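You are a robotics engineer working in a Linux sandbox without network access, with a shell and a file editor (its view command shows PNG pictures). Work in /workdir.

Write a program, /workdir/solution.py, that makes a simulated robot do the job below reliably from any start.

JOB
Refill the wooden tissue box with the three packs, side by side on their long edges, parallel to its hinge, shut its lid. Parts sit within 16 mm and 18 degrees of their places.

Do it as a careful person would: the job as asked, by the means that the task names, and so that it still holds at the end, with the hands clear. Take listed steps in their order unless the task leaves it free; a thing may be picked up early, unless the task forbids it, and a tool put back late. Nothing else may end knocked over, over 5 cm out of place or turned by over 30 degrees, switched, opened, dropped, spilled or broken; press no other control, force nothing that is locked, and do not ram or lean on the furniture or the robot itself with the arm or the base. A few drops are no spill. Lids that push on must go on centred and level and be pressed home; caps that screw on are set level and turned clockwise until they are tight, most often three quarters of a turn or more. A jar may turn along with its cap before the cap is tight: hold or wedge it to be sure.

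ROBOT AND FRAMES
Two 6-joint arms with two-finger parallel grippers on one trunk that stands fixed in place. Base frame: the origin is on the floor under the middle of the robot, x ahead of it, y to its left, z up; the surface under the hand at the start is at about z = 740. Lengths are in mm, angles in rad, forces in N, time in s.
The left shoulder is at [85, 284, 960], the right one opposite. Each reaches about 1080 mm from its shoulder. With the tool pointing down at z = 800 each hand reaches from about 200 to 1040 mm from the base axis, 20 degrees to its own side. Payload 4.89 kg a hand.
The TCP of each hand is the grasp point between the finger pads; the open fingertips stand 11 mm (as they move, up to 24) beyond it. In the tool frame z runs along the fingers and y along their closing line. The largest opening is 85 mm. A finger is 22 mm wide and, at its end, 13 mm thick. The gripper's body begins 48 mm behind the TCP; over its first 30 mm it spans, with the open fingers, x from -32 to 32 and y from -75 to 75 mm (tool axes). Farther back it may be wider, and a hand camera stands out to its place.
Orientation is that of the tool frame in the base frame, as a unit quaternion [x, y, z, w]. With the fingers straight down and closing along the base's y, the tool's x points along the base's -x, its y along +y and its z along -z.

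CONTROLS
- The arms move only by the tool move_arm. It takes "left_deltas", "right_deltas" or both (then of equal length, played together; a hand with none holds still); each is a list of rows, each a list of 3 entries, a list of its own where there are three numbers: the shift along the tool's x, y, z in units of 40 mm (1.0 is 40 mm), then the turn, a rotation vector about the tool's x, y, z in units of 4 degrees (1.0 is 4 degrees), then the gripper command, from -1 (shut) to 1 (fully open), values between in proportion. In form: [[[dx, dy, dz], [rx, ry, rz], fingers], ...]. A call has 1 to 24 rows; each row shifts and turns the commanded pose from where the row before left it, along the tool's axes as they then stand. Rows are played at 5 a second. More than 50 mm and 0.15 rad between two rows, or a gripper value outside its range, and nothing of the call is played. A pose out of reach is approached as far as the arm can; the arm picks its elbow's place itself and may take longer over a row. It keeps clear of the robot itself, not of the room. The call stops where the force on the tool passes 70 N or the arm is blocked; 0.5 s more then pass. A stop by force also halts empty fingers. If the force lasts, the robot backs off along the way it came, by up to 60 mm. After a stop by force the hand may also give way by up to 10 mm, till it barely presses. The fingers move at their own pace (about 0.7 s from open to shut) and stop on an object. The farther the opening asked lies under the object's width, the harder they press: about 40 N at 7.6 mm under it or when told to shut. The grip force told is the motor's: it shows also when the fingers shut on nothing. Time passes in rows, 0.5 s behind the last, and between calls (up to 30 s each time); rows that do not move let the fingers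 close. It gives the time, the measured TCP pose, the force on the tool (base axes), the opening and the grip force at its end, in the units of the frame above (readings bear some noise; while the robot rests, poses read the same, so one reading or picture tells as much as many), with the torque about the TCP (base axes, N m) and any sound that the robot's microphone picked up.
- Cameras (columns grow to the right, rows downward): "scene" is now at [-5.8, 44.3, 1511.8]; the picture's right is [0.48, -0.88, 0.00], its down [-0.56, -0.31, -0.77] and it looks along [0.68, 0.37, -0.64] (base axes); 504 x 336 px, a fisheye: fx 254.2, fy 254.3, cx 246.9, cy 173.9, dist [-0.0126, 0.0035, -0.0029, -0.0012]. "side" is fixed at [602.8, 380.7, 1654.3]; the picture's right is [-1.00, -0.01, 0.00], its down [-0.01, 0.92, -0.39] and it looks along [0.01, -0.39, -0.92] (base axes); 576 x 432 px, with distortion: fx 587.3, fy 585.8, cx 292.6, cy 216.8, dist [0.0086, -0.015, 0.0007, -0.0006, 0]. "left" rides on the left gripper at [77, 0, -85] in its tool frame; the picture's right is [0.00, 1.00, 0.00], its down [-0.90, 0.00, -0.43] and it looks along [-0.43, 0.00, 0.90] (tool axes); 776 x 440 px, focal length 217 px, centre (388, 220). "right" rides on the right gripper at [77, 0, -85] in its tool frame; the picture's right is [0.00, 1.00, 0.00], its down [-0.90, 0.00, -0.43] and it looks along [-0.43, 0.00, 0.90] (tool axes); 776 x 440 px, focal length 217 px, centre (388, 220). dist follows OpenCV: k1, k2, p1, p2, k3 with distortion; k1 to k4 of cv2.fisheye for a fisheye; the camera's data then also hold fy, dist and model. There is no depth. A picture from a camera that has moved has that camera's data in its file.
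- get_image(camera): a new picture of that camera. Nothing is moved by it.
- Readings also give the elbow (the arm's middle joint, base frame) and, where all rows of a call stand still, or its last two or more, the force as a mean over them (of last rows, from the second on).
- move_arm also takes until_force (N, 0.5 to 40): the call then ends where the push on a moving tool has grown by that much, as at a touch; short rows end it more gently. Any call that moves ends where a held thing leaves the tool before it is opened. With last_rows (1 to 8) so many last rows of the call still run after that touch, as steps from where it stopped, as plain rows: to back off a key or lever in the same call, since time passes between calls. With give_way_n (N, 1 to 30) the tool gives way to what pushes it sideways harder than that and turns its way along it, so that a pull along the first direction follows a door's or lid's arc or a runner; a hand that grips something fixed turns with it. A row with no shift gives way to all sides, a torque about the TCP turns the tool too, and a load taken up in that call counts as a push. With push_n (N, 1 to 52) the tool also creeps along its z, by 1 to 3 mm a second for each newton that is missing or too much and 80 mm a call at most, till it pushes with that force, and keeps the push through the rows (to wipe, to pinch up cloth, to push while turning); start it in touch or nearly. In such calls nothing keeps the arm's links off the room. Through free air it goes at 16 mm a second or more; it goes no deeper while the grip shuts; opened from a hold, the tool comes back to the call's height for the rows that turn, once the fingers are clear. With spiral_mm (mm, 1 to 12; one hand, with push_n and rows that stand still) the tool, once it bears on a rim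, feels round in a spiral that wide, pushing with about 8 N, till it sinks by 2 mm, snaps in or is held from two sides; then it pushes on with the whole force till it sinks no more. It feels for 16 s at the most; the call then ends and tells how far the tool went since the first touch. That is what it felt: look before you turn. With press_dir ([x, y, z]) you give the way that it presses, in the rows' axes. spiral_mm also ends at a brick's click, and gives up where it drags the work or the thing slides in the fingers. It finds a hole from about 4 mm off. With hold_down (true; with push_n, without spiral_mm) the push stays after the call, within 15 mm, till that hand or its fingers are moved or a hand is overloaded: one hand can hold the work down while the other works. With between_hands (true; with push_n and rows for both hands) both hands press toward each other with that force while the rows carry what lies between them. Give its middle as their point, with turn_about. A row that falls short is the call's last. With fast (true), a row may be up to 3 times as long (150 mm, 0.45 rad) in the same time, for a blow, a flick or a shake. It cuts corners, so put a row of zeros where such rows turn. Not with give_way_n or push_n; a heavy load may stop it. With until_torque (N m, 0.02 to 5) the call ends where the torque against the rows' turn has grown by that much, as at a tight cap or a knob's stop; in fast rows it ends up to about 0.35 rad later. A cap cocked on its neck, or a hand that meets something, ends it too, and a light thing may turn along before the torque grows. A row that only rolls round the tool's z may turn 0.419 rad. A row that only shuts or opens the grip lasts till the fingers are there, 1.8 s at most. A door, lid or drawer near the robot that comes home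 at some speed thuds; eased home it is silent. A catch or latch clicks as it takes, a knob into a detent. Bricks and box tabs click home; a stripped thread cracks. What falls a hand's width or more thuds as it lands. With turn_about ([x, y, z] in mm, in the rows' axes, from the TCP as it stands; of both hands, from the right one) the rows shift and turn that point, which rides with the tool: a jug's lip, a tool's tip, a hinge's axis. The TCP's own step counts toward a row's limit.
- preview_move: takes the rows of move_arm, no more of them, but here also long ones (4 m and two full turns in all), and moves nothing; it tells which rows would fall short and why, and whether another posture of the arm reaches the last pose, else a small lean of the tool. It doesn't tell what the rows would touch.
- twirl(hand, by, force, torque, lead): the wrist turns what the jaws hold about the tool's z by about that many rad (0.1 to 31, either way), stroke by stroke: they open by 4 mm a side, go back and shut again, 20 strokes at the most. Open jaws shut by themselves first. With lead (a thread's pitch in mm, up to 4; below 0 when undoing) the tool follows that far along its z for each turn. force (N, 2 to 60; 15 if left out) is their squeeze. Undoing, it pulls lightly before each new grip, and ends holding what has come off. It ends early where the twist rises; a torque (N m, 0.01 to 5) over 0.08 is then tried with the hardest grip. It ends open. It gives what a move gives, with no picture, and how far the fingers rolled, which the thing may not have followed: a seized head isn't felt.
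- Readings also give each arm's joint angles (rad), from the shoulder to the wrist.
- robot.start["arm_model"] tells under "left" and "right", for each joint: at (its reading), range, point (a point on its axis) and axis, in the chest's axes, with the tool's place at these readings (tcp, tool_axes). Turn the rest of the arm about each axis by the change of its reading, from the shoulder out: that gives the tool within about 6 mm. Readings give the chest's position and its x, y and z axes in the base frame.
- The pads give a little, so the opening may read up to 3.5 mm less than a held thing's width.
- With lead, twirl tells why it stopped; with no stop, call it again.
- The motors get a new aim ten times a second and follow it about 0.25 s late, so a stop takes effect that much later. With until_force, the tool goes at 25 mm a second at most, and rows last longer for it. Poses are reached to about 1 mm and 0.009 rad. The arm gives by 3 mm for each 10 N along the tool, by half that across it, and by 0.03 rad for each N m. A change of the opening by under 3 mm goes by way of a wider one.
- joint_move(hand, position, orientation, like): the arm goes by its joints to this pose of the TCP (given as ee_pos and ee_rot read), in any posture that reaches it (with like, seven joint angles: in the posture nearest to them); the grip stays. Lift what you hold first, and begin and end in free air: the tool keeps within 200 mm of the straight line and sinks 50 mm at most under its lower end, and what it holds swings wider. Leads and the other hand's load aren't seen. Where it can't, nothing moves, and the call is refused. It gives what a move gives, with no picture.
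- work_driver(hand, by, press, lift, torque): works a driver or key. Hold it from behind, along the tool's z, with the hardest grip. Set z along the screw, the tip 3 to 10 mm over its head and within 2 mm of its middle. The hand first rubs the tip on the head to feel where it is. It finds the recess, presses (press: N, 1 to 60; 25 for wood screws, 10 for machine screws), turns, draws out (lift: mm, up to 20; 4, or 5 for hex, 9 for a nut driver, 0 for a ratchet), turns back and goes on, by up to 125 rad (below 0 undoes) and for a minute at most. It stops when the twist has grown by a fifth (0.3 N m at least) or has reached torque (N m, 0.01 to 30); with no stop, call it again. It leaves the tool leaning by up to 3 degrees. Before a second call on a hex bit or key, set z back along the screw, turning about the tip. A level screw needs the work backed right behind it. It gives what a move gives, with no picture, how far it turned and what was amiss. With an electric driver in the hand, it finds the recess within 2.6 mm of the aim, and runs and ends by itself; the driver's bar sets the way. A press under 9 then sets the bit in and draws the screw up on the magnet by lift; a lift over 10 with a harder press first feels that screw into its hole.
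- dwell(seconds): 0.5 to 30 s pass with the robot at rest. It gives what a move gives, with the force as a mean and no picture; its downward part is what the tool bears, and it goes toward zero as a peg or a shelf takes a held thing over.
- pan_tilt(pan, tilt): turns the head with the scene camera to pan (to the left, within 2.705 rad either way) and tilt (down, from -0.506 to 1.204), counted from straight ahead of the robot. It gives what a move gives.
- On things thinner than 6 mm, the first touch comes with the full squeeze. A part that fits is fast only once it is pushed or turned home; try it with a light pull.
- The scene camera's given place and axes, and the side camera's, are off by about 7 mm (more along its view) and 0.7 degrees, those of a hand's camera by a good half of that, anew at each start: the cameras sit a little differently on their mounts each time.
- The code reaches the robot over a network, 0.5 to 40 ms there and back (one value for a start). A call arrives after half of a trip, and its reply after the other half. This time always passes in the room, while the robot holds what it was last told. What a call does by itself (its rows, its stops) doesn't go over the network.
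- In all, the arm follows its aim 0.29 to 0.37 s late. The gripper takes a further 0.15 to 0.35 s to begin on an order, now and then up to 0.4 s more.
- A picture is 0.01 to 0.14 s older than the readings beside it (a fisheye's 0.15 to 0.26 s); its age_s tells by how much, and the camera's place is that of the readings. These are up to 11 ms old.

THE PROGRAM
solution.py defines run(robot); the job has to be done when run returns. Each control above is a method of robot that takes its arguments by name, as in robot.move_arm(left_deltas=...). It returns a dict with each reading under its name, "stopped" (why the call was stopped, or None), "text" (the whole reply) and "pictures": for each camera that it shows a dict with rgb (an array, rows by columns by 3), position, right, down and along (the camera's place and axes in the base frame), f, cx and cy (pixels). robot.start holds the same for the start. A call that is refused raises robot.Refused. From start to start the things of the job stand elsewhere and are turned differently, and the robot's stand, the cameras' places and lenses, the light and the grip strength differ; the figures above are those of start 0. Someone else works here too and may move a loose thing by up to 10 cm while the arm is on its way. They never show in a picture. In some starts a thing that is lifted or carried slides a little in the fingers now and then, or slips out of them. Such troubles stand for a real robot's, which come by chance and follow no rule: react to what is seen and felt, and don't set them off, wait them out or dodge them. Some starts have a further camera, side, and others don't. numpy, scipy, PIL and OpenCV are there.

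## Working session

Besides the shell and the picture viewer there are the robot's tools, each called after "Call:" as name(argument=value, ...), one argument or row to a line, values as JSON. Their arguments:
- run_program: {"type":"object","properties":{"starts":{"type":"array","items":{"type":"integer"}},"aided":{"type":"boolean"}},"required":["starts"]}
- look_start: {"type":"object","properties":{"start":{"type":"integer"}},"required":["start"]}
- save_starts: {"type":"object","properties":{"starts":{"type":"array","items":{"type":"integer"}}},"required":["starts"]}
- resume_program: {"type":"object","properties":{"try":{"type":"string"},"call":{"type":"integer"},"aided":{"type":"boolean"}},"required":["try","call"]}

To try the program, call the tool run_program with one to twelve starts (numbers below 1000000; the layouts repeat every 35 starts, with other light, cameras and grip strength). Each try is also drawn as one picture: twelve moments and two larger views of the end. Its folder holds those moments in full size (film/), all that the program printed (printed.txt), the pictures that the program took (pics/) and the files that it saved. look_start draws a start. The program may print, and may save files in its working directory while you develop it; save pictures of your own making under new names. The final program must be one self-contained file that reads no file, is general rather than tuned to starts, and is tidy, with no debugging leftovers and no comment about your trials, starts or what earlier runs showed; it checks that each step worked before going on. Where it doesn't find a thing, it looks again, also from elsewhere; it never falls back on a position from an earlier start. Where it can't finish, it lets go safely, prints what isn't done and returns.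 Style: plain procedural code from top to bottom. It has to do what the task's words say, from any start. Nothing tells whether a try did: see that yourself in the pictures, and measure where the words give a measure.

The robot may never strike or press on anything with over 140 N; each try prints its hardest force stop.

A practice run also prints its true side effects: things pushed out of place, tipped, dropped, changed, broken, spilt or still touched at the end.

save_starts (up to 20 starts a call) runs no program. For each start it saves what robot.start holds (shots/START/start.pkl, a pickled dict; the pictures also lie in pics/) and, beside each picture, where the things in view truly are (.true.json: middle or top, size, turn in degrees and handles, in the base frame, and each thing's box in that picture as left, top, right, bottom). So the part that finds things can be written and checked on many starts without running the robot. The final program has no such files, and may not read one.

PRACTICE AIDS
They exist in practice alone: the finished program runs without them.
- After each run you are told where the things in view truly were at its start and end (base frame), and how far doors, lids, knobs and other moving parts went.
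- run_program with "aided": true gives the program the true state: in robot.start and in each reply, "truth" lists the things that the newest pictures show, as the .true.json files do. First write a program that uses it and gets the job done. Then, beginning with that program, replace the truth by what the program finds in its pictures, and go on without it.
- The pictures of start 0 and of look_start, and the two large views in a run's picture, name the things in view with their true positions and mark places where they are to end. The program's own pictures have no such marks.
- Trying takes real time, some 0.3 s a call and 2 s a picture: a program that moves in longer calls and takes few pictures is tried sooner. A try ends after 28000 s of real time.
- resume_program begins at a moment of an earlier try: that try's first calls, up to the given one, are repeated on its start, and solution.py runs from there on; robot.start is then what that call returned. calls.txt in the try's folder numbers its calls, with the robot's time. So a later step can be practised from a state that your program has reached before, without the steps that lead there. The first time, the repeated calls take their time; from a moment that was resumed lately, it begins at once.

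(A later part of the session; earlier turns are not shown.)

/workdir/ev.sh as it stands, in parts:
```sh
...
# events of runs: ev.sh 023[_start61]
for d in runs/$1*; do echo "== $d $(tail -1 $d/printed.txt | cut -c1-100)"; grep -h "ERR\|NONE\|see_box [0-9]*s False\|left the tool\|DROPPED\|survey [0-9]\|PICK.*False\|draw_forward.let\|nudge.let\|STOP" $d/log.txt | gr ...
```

Call:
run_program(
  starts=[131,132,133,134,135,136,137,138],
  aided=true,
)

```text
start 131: the program ran to its end; ended at 353 s after 93 calls; force stops 0; side effects: none; picture: runs/041_start131/film.png
truly, at the start (base frame, mm): wooden tissue box middle [833.0, -208.0, 786.0], turned 16.0 degrees; tissue pack middle [719.0, -6.0, 776.0], turned -64.0 degrees; tissue pack middle [875.0, 104.0, 780.0], turned -104.0 degrees; tissue pack middle [939.0, 88.0, 780.0], turned -104.0 degrees; tissue box lid middle [834.0, -212.0, 829.0], turned to -0.0 degrees (shut 0.0, open 104.0); blue stock tray middle [875.0, 104.0, 748.0], turned -104.0 degrees; red checked tea towel middle [840.0, 438.0, 759.0]
truly, at the end (base frame, mm): wooden tissue box middle [831.0, -208.0, 786.0], turned 16.0 degrees; tissue pack middle [818.0, -170.0, 781.0], turned 17.0 degrees; tissue pack middle [858.0, -227.0, 798.0], turned 44.0 degrees; tissue pack middle [939.0, 88.0, 780.0], turned -104.0 degrees; red checked tea towel middle [840.0, 438.0, 759.0]
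truly, parts that move: tissue box lid turns from 0 (shut) to 104 (open) degrees: -0 at the start, -0 to 104 on the way, 104 at the end
Not done: 1 of 3 packs are in place and the job is not finished: no further pack could be found and gripped.

start 132: the program ran to its end; ended at 314 s after 103 calls; force stops 0; side effects: none; picture: runs/041_start132/film.png
truly, at the start (base frame, mm): wooden tissue box middle [728.0, -278.0, 786.0], turned -73.0 degrees; tissue pack middle [641.0, -33.0, 776.0], turned 106.0 degrees; tissue pack middle [737.0, 48.0, 780.0], turned -98.0 degrees; tissue pack middle [947.0, -124.0, 776.0], turned -120.0 degrees; tissue box lid middle [724.0, -279.0, 829.0], turned to -0.0 degrees (shut 0.0, open 104.0); blue stock tray middle [778.0, 47.0, 748.0], turned -98.0 degrees; red checked tea towel middle [740.0, 388.0, 759.0]; yellow dish cloth middle [796.0, -564.0, 762.0]; pale divider middle [953.0, 260.0, 774.0], turned -90.0 degrees; bamboo linen crate middle [800.0, -590.0, 765.0], turned -90.0 degrees; dark end board middle [985.0, 260.0, 782.0], turned -90.0 degrees; board stand middle [985.0, 260.0, 752.0], turned -90.0 degrees; dark end board middle [1017.0, 260.0, 782.0], turned -90.0 degrees
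truly, at the end (base frame, mm): wooden tissue box middle [736.0, -275.0, 786.0], turned -72.0 degrees; tissue pack middle [739.0, -274.0, 781.0], turned -72.0 degrees; tissue pack middle [774.0, -262.0, 781.0], turned 108.0 degrees; tissue pack middle [699.0, -286.0, 781.0], turned 108.0 degrees; red checked tea towel middle [740.0, 388.0, 759.0]; tissue box lid middle [732.0, -276.0, 829.0], turned to -0.0 degrees (shut 0.0, open 104.0); yellow dish cloth middle [796.0, -564.0, 762.0]; bamboo linen crate middle [800.0, -590.0, 765.0], turned -90.0 degrees
truly, parts that move: tissue box lid turns from 0 (shut) to 104 (open) degrees: -0 at the start, -0 to 104 on the way, -0 at the end
Done: the three packs are in the box and its lid is shut.

start 133: the program ran to its end; ended at 496 s after 166 calls; force stops 0; side effects: none; picture: runs/041_start133/film.png
truly, at the start (base frame, mm): wooden tissue box middle [895.0, -153.0, 786.0], turned 106.0 degrees; tissue pack middle [780.0, 180.0, 776.0], turned -88.0 degrees; tissue pack middle [942.0, 206.0, 780.0], turned -100.0 degrees; tissue pack middle [873.0, 24.0, 776.0], turned 47.0 degrees; red checked tea towel middle [890.0, 538.0, 759.0]; tissue box lid middle [899.0, -152.0, 829.0], turned to -0.0 degrees (shut 0.0, open 104.0)
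truly, at the end (base frame, mm): wooden tissue box middle [894.0, -155.0, 786.0], turned 107.0 degrees; tissue pack middle [891.0, -156.0, 781.0], turned 107.0 degrees; tissue pack middle [931.0, -146.0, 781.0], turned -73.0 degrees; tissue pack middle [855.0, -169.0, 781.0], turned -73.0 degrees
truly, parts that move: tissue box lid turns from 0 (shut) to 104 (open) degrees: -0 at the start, -0 to 104 on the way, -0 at the end
Done: the three packs are in the box and its lid is shut.

start 134: the program ran to its end; ended at 420 s after 129 calls; force stops 0; side effects: none; picture: runs/041_start134/film.png
truly, at the start (base frame, mm): wooden tissue box middle [726.0, -114.0, 786.0], turned -39.0 degrees; tissue pack middle [673.0, 93.0, 780.0], turned -74.0 degrees; tissue pack middle [750.0, 101.0, 780.0], turned 141.0 degrees; tissue pack middle [923.0, 89.0, 776.0], turned -107.0 degrees; tissue box lid middle [723.0, -117.0, 829.0], turned to -0.0 degrees (shut 0.0, open 104.0); red checked tea towel middle [740.0, 438.0, 759.0]; blue stock tray middle [736.0, 111.0, 748.0], turned -74.0 degrees; pale divider middle [953.0, 310.0, 774.0], turned -90.0 degrees
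truly, at the end (base frame, mm): wooden tissue box middle [731.0, -105.0, 786.0], turned -38.0 degrees; tissue pack middle [736.0, -97.0, 781.0], turned 142.0 degrees; tissue pack middle [760.0, -75.0, 781.0], turned 142.0 degrees; tissue pack middle [711.0, -128.0, 781.0], turned 142.0 degrees; red checked tea towel middle [740.0, 438.0, 759.0]; yellow dish cloth middle [796.0, -514.0, 762.0]; bamboo linen crate middle [800.0, -540.0, 765.0], turned -90.0 degrees
truly, parts that move: tissue box lid turns from 0 (shut) to 104 (open) degrees: -0 at the start, -0 to 104 on the way, -0 at the end
Done: the three packs are in the box and its lid is shut.

start 135: the program ran to its end; ended at 223 s after 63 calls; force stops 0; side effects: none; picture: runs/041_start135/film.png
truly, at the start (base frame, mm): wooden tissue box middle [791.0, -190.0, 786.0], turned -161.0 degrees; tissue pack middle [764.0, 139.0, 780.0], turned -84.0 degrees; tissue pack middle [827.0, -38.0, 776.0], turned 4.0 degrees; tissue pack middle [983.0, -29.0, 776.0], turned 103.0 degrees; tissue box lid middle [790.0, -186.0, 829.0], turned to -0.0 degrees (shut 0.0, open 104.0)
truly, at the end (base frame, mm): wooden tissue box middle [845.0, -182.0, 786.0], turned -160.0 degrees; tissue pack middle [764.0, 139.0, 780.0], turned -84.0 degrees; tissue pack middle [840.0, -184.0, 761.0], turned 21.0 degrees; tissue pack middle [983.0, -29.0, 776.0], turned 103.0 degrees; red checked tea towel middle [790.0, 488.0, 759.0]; yellow dish cloth middle [846.0, -464.0, 762.0]; bamboo linen crate middle [850.0, -490.0, 765.0], turned -90.0 degrees
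truly, parts that move: tissue box lid turns from 0 (shut) to 104 (open) degrees: -0 at the start, -0 to 104 on the way, 104 at the end
Not done: 0 of 3 packs are in place and the job is not finished: no further pack could be found and gripped.

start 136: the program ran to its end; ended at 721 s after 210 calls; force stops 0; side effects: none; picture: runs/041_start136/film.png
truly, at the start (base frame, mm): wooden tissue box middle [768.0, -96.0, 786.0], turned -178.0 degrees; tissue pack middle [694.0, 41.0, 776.0], turned -160.0 degrees; tissue pack middle [787.0, 165.0, 780.0], turned 78.0 degrees; tissue pack middle [940.0, 31.0, 776.0], turned 127.0 degrees; red checked tea towel middle [740.0, 538.0, 759.0]; tissue box lid middle [768.0, -92.0, 829.0], turned to -0.0 degrees (shut 0.0, open 104.0); blue stock tray middle [736.0, 185.0, 748.0], turned -103.0 degrees; yellow dish cloth middle [796.0, -414.0, 762.0]; bamboo linen crate middle [800.0, -440.0, 765.0], turned -90.0 degrees; pale divider middle [953.0, 410.0, 774.0], turned -90.0 degrees; dark end board middle [985.0, 410.0, 782.0], turned -90.0 degrees
truly, at the end (base frame, mm): wooden tissue box middle [775.0, -118.0, 786.0], turned 178.0 degrees; tissue pack middle [772.0, -157.0, 781.0], turned 178.0 degrees; tissue pack middle [774.0, -123.0, 781.0], turned -1.0 degrees; tissue pack middle [775.0, -84.0, 781.0], turned 180.0 degrees; red checked tea towel middle [740.0, 538.0, 759.0]; yellow dish cloth middle [796.0, -414.0, 762.0]; bamboo linen crate middle [800.0, -440.0, 765.0], turned -90.0 degrees
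truly, parts that move: tissue box lid turns from 0 (shut) to 104 (open) degrees: -0 at the start, -0 to 104 on the way, -0 at the end
Done: the three packs are in the box and its lid is shut.

start 137: the program ran to its end; ended at 441 s after 120 calls; force stops 0; side effects: none; picture: runs/041_start137/film.png
truly, at the start (base frame, mm): wooden tissue box middle [799.0, -254.0, 786.0], turned 35.0 degrees; tissue pack middle [743.0, -113.0, 776.0], turned -165.0 degrees; tissue pack middle [765.0, 50.0, 780.0], turned 134.0 degrees; tissue pack middle [965.0, -124.0, 776.0], turned 92.0 degrees; tissue box lid middle [801.0, -258.0, 829.0], turned to -0.0 degrees (shut 0.0, open 104.0); blue stock tray middle [726.0, 65.0, 748.0], turned -91.0 degrees; red checked tea towel middle [740.0, 388.0, 759.0]; pale divider middle [953.0, 260.0, 774.0], turned -90.0 degrees; dark end board middle [985.0, 260.0, 782.0], turned -90.0 degrees; board stand middle [985.0, 260.0, 752.0], turned -90.0 degrees; dark end board middle [1017.0, 260.0, 782.0], turned -90.0 degrees; yellow dish cloth middle [796.0, -564.0, 762.0]
truly, at the end (base frame, mm): wooden tissue box middle [792.0, -249.0, 786.0], turned 35.0 degrees; tissue pack middle [788.0, -246.0, 781.0], turned -145.0 degrees; tissue pack middle [767.0, -216.0, 781.0], turned -145.0 degrees; tissue pack middle [815.0, -283.0, 781.0], turned 35.0 degrees; red checked tea towel middle [740.0, 388.0, 759.0]; yellow dish cloth middle [796.0, -564.0, 762.0]; bamboo linen crate middle [800.0, -590.0, 765.0], turned -90.0 degrees; tissue box lid middle [794.0, -253.0, 829.0], turned to -0.0 degrees (shut 0.0, open 104.0)
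truly, parts that move: tissue box lid turns from 0 (shut) to 104 (open) degrees: -0 at the start, -0 to 104 on the way, -0 at the end
Done: the three packs are in the box and its lid is shut.

start 138: the program ran to its end; ended at 181 s after 53 calls; force stops 0; side effects: none; picture: runs/041_start138/film.png
truly, at the start (base frame, mm): wooden tissue box middle [841.0, -139.0, 786.0], turned -153.0 degrees; tissue pack middle [732.0, -4.0, 776.0], turned 15.0 degrees; tissue pack middle [812.0, 165.0, 780.0], turned -95.0 degrees; tissue pack middle [878.0, 160.0, 780.0], turned -95.0 degrees; blue stock tray middle [812.0, 165.0, 748.0], turned -95.0 degrees; tissue box lid middle [839.0, -135.0, 829.0], turned to -0.0 degrees (shut 0.0, open 104.0); red checked tea towel middle [790.0, 488.0, 759.0]; yellow dish cloth middle [846.0, -464.0, 762.0]
truly, at the end (base frame, mm): wooden tissue box middle [843.0, -139.0, 786.0], turned -152.0 degrees; tissue pack middle [851.0, -155.0, 761.0], turned 28.0 degrees; tissue pack middle [812.0, 165.0, 780.0], turned -95.0 degrees; tissue pack middle [878.0, 160.0, 780.0], turned -95.0 degrees; red checked tea towel middle [790.0, 488.0, 759.0]; yellow dish cloth middle [846.0, -464.0, 762.0]; bamboo linen crate middle [850.0, -490.0, 765.0], turned -90.0 degrees
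truly, parts that move: tissue box lid turns from 0 (shut) to 104 (open) degrees: -0 at the start, -0 to 104 on the way, 104 at the end
Not done: 0 of 3 packs are in place and the job is not finished: no further pack could be found and gripped.
```

```bash
cd /workdir; for d in runs/041*; do echo == $d; grep -h "DROPPED\|PICK.*,t[1-9][0-9]\|NONE\|draw_forward.let\|make_room.let\|nudge.let\|left the tool" $d/log.txt | grep -v raise_lid | sed -E 's/  */ /g; s/ box\([^)]*\)//; s/ lid 104.0//; s/ p\([^)]*,t0\)//g; s/,t0//g; s/STOP.*/SLIP/' | cut -c1-110 | head -10; done
```

```text
== runs/041_start131
 DROPPED in(-2,40,781,1) in(-5,-29,838,-13,t36)
 PICK right (836,-236,834,2,t37,h73) True
 DROPPED in(-2,40,781,1) in(21,-26,798,28,t90)
 v20 see_pack 2s NONE
== runs/041_start132
 DROPPED in(-0,2,781,0) in(0,40,781,0) in(-0,-39,781,0)
== runs/041_start133
 DROPPED in(1,2,781,0) p(862,-84,870,122,t5) in(-2,41,781,0)
 DROPPED in(1,2,781,0) in(-2,-37,781,0) in(-2,41,781,0)
== runs/041_start134
 DROPPED in(-5,3,836,0,t37)
 PICK right (726,-107,833,-38,t38,h73) True
== runs/041_start135
 DROPPED in(5,0,761,1,t90)
== runs/041_start136
 DROPPED in(1,39,781,0) in(2,-20,781,0)
 DROPPED in(1,39,781,0) in(1,5,781,1) in(-22,-23,845,-25,t92)
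 v32 see_pack 2s NONE
 DROPPED in(2,39,781,0) in(1,6,781,1) in(-9,-45,867,-8,t13)
== runs/041_start137
 DROPPED in(0,-19,781,-3) in(-0,41,781,0)
 DROPPED in(-2,4,781,0) in(-1,41,781,0) in(-3,-41,781,-1)
== runs/041_start138
 DROPPED in(0,18,761,0,t90)
```

```bash
cd /workdir && cat build.sh && wc -l src/*.py && ls runs | tail -20
```

```text
#!/bin/bash
cd /workdir
case $1 in
 final) cat src/core.py src/see.py src/job.py > solution.py;;
 dev) cat src/core.py src/see.py src/job.py src/dev.py > solution.py;;
 stub) cat src/core.py src/stub.py src/job.py src/dev.py > solution.py;;
esac
python3 -m py_compile solution.py && wc -l solution.py
   285 src/core.py
   282 src/core_039.py
    68 src/dev.py
   550 src/job.py
   432 src/job_019.py
   485 src/job_025.py
   519 src/job_034.py
   546 src/job_039.py
   351 src/job_old.py
   517 src/see.py
   446 src/see_023.py
   454 src/see_027.py
   493 src/see_034.py
   495 src/see_039.py
    58 src/stub.py
     8 src/x_drag.py
    12 src/x_drag2.py
    16 src/x_drop.py
    16 src/x_drop2.py
     8 src/x_force.py
     9 src/x_nudge.py
    21 src/x_room.py
  6071 total
039_start127
039_start128
039_start129
039_start130
040_start111
040_start113
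040_start114
040_start118
040_start119
040_start121
040_start123
040_start124
041_start131
041_start132
041_start133
041_start134
041_start135
041_start136
041_start137
041_start138
```

```bash
cd /workdir && cat src/core.py
```

```text
"""Open the tissue box, stand the three packs in it along the hinge, and shut it.

Poses are 4x4 matrices in the base frame. A block is a pose whose axes are scaled by its half sizes.
The box frame lies in the middle of the box's top: x along the hinge, y toward the hinge, z up.
"""
import contextlib
import itertools

import cv2
import numpy as np
from scipy.spatial import cKDTree
from scipy.spatial.transform import Rotation

TABLE = 740.0
BOX_HEIGHT = 92.0
BOX_FLOOR = -87.5                       # this and the next two are in the box frame
FRONT_RIM = -6.0
INNER_FRONT = -57.5
STRIP = 41.7                            # wood between the lid's front edge and its hole
LID_LENGTH = 115.9                      # from the hinge to the lid's front edge
LID_OPEN = 104.0
PACK = np.array([53.0, 16.0, 36.5])     # half sizes of a pack on its long edge
BAND = 13.6                             # half the width of its green band
GRIP_DEPTH = 22.0
SQUEEZE = 9.0                           # how far under a pack's width the fingers are sent
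FINE = 1.0                              # the finest blur, in mm, at which pictures are compared with models
OUTLINE = np.array([                    # straight edges of one half of the open gripper, in the tool frame
    [12.8, -70.7, -64.9, 12.9, -73.3, -43.4], [-10.4, -61.6, -41.8, -11.2, -60.2, -55.5],
    [18.0, -29.5, -68.6, 18.2, -37.8, -58.8], [-10.0, -42.55, 7.6, -10.1, -42.55, -25.0],
    [11.0, -47.8, 6.6, 11.0, -43.4, 6.6], [8.3, -55.3, -23.1, 7.7, -55.7, -3.3],
    [11.0, -14.4, -50.1, 11.0, -8.1, -50.1], [11.1, -5.5, -50.8, 11.0, -0.7, -52.1],
    [8.1, -66.7, -35.3, 8.0, -61.3, -33.2], [17.6, -31.9, -47.7, 17.9, -22.2, -59.1]]).reshape(-1, 2, 3)
SIDE = {"left": 1, "right": -1}
ARM_BASE = {hand: np.array([60, 420 * side, 960]) for hand, side in SIDE.items()}
UPPER_ARM, FOREARM, WRIST_LINK, WRIST_TO_TCP = 425, 392, 100, 242
DOWN = np.diag([-1.0, 1.0, -1.0, 1.0])
HALF_TURN = np.diag([-1.0, -1.0, 1.0, 1.0])
STILL = [0.0, 0.0, 0.0]

now = {}                                # the robot, its last reply and what is known of the scene


# ---------------------------------------------------------------- geometry

def unit(vector):
    return vector / (np.linalg.norm(vector, axis=-1, keepdims=True) + 1e-12)


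def shift(x, y, z):
    pose = np.eye(4)
    pose[:3, 3] = x, y, z
    return pose


def turn(x, y, z):
    """The pose turned by a rotation vector in degrees."""
    pose = np.eye(4)
    pose[:3, :3] = Rotation.from_rotvec(np.radians([x, y, z])).as_matrix()
    return pose


def span(x0, x1, y0, y1, z0, z1):
    half = np.abs([x1 - x0, y1 - y0, z1 - z0]) / 2
    return shift((x0 + x1) / 2, (y0 + y1) / 2, (z0 + z1) / 2) @ np.diag([*half, 1])


def bar(start, end, radius):
    along = unit(end - start)
    level = unit(np.cross([0, 0, 1], along))
    block = shift(*(start + end) / 2)
    block[:3, :3] = np.column_stack([(end - start) / 2 + radius * along, radius * level, radius * np.cross(along, level)])
    return block


def sizes(block):
    return np.linalg.norm(block[:3, :3], axis=0)


def frame_of(block):
    return block / [*sizes(block), 1]


def stance(block, z):
    """The same block with its axis number z as the upward z, and y as the shorter of the other two."""
    half, axes = sizes(block), frame_of(block)[:3, :3]
    y, x = sorted({0, 1, 2} - {z}, key=lambda i: half[i])
    up = axes[:, z] * np.sign(axes[2, z])
    result = block.copy()
    result[:3, :3] = np.column_stack([np.cross(axes[:, y], up), axes[:, y], up]) * half[[x, y, z]]
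    return result


def upright(block):
    return stance(block, int(np.argmax(np.abs(frame_of(block)[2, :3]))))


def distance(first, second):
    return float(np.linalg.norm(first[:3, 3] - second[:3, 3]))


def clearances(blocks, others):
    """The clearance of each block from each of the others; negative where they overlap."""
    a, b = np.broadcast_arrays(np.array(blocks)[:, None, :3], np.array(others)[None, :, :3])
    edges_a, edges_b = a[..., :3].swapaxes(-1, -2), b[..., :3].swapaxes(-1, -2)
    crossed = np.cross(edges_a[..., None, :], edges_b[..., None, :, :]).reshape(*a.shape[:2], 9, 3)
    axes = unit(np.concatenate([edges_a, edges_b, crossed + 1e-6], axis=2))
    apart = np.abs(axes @ (a - b)[..., 3:])[..., 0]
    return (apart - np.abs(axes @ a[..., :3]).sum(-1) - np.abs(axes @ b[..., :3]).sum(-1)).max(-1)


def gap(blocks, others):
    return float(clearances(blocks, others).min()) if len(blocks) and len(others) else np.inf


def hinge(angle):
    return shift(0, 52.4, -3) @ turn(-angle, 0, 0)


def box_blocks(box, angle):
    """Front, back and side walls, floor and lid."""
    return list(box @ np.array([span(-59, 59, -63.5, -57.5, -92, -6), span(-59, 59, 57.5, 63.5, -92, 0),
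                                span(-65, -59, -63.5, 63.5, -92, 0), span(59, 65, -63.5, 63.5, -92, 0),
                                span(-59, 59, -57.5, 57.5, -92, BOX_FLOOR),
                                hinge(angle) @ span(-58.2, 58.2, -LID_LENGTH, 3.4, -3, 3)]))


def tip(opening):
    """How far the fingertips stand beyond the TCP."""
    return np.sqrt(57.15 ** 2 - (opening / 2 - 6.2) ** 2) - 33.15


def gripper_blocks(tool, opening):
    pad, end = opening / 2, tip(opening)
    parts = [span(-22, 22, -45, 45, -58, -48), span(-38, 38, -45, 45, -240, -58), span(-55, 95, -40, 40, -240, -75)]
    for s in (1, -1):
        parts += [span(-11, 11, s * pad, s * (pad + 14), end - 14, end),
                  span(-13, 13, s * pad, s * (pad + 20), end - 28, end - 14),
                  span(-15, 15, s * pad, s * (pad + 31), end - 60, end - 28),
                  span(-13.5, 13.5, s * 45, s * 76, -96, -36)]
    return list(tool @ np.array(parts))


# ---------------------------------------------------------------- arms

def reading(hand, name):
    return now["reply"][f"{hand}_{name}"]


def tool_pose(hand):
    pose = shift(*reading(hand, "ee_pos"))
    pose[:3, :3] = Rotation.from_quat(reading(hand, "ee_rot")).as_matrix()
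    return pose


def arm_layout(hand, place, pointing):
    """The direction of the wrist's link, and the way from the arm's base to the end of the forearm."""
    wrist = place - WRIST_TO_TCP * pointing - ARM_BASE[hand]
    heading = np.arctan2(wrist[1], wrist[0]) + SIDE[hand] * np.arcsin(134 / max(134, np.hypot(*wrist[:2])))
    across = np.array([-np.sin(heading), np.cos(heading), 0])
    link = unit(np.cross(pointing, across))
    return link, wrist - WRIST_LINK * link - across * (wrist @ across)


def spare_reach(hand, tool):
    """What is left of the reach, short of the nearly straight arm."""
    return UPPER_ARM + FOREARM - 8 - np.linalg.norm(arm_layout(hand, tool[:3, 3], tool[:3, 2])[1])


def limb_blocks(hand, tool, opening):
    """Gripper, wrist and forearm."""
    link, end = arm_layout(hand, tool[:3, 3], tool[:3, 2])
    bend = np.arccos(min(1, (end @ end + FOREARM ** 2 - UPPER_ARM ** 2) / (2 * FOREARM * np.linalg.norm(end))))
    elbow = end - FOREARM * Rotation.from_rotvec(bend * unit(np.cross([0, 0, 1], end))).apply(unit(end))
    wrist = (tool @ [0, 0, -WRIST_TO_TCP, 1])[:3]
    joints = wrist, wrist - WRIST_LINK * link, ARM_BASE[hand] + end, ARM_BASE[hand] + elbow
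    return gripper_blocks(tool, opening) + [bar(a, b, 65) for a, b in zip(joints, joints[1:])]


def wrist_roll(hand, tool):
    link = arm_layout(hand, tool[:3, 3], tool[:3, 2])[0]
    return np.degrees(np.arctan2(link @ tool[:3, 1], -link @ tool[:3, 0]))


def within_reach(hand, tool, pivot=0.0):
    """The pose, leaned away from the arm's base about a point on its axis as far as the reach demands."""
    centre = (tool @ [0, 0, pivot, 1])[:3]
    outward = unit(centre[:2] - ARM_BASE[hand][:2])
    for lean in range(46):
        leaned = shift(*centre) @ turn(lean * outward[1], -lean * outward[0], 0) @ shift(*-centre) @ tool
        if spare_reach(hand, leaned) >= 0:
            break
    return leaned


def poses_between(hand, start, goal, step):
    """Poses along the straight way, with the wrist turning inside its range."""
    rolls = wrist_roll(hand, start), wrist_roll(hand, goal)
    swing = np.degrees(np.arccos(np.clip(start[:3, 2] @ goal[:3, 2], -1, 1)))
    count = int(max(distance(start, goal) / step, (abs(rolls[1] - rolls[0]) + swing) / 6.5)) + 1
    while True:
        poses = [start]
        for part in np.linspace(0, 1, count + 1)[1:]:
            pose = start + part * (goal - start)
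            pointing = unit(pose[:3, 2])
            link = arm_layout(hand, pose[:3, 3], pointing)[0]
            pose[:3, :3] = np.column_stack([-link, np.cross(link, pointing), pointing])
            poses.append(pose @ turn(0, 0, rolls[0] + part * (rolls[1] - rolls[0])))
        if all(np.trace(a[:3, :3].T @ b[:3, :3]) > 1 + 2 * np.cos(0.14) for a, b in zip(poses, poses[1:])):
            return poses[1:]
        count += 1


def move(hand, goals, opening, step=40.0, rest=2, **options):
    """Take the tool through the goals. Returns False if the robot stopped on the way."""
    poses = [tool_pose(hand)]
    for goal in goals:
        poses += poses_between(hand, poses[-1], goal, step)
    fingers = float(np.clip(opening / 42.5 - 1, -1, 1))
    rows = []
    for before, after in zip(poses, poses[1:]):
        change = np.linalg.inv(before) @ after
        spin = Rotation.from_matrix(change[:3, :3]).as_rotvec(degrees=True)
        rows.append([(change[:3, 3] / 40).tolist(), (spin / 4).tolist(), fingers])
    rows += [[STILL, STILL, fingers]] * rest
    for first in range(0, len(rows), 24):
        now["reply"] = now["robot"].move_arm(**{f"{hand}_deltas": rows[first:first + 24]}, **options)
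        if now["reply"]["stopped"]:
            return False
    return True


def set_fingers(hand, opening):
    move(hand, [], opening, rest=6)


def known_packs():
    return now["packs"] + [now["box"] @ pack for pack in now["stowed"]]


def obstacles(without=None):
    if now["box"] is None:
        return []
    packs = [pack for pack in known_packs() if without is None or distance(pack, without) > 1]
    return packs + box_blocks(now["box"], now["lid"])


def raised(hand, tool, height):
    return within_reach(hand, shift(0, 0, max(0, height - tool[2, 3])) @ tool)


def travel(hand, goal, opening, load=None):
    """Go up, across at the lowest clear height, and down to the goal. The load is a block in the tool frame."""
    start = tool_pose(hand)
    in_the_way = obstacles() + [span(0, 2000, -1000, 1000, TABLE, TABLE + BOX_HEIGHT)]
    sideways = unit(np.cross(goal[:3, 3] - start[:3, 3], [0, 0, 1]))
    for height, swerve in itertools.product(np.arange(max(start[2, 3], goal[2, 3]), 1200, 15), (0, 70, -70, 140, -140)):
        way = [raised(hand, start, height), raised(hand, goal, height)]
        if swerve:
            direct = poses_between(hand, *way, 25)
            way.insert(1, shift(*swerve * sideways) @ direct[len(direct) // 2])
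            if not 700 < way[1][0, 3] < 950 or spare_reach(hand, way[1]) < 0:
                continue
        poses = way[:1] + [pose for leg in zip(way, way[1:]) for pose in poses_between(hand, *leg, 25)]
        swept = [block for pose in poses for block in limb_blocks(hand, pose, opening)]
        swept += [] if load is None else [pose @ load for pose in poses]
        if height > 1045 or gap(swept, in_the_way) > 12:
            break
    return move(hand, way + [goal], opening)


def let_go(hand, opening, lift=60):
    set_fingers(hand, opening)
    move(hand, [raised(hand, tool_pose(hand), min(tool_pose(hand)[2, 3] + lift, 1040))], opening, step=15)


def park(hand):
    travel(hand, shift(520, 520 * SIDE[hand], 1030) @ DOWN, 85)


def use(hand):
    """Give the hand the table to itself."""
    other, = set(SIDE) - {hand}
    if abs(tool_pose(other)[1, 3]) < 480:
        park(other)
    return hand
```

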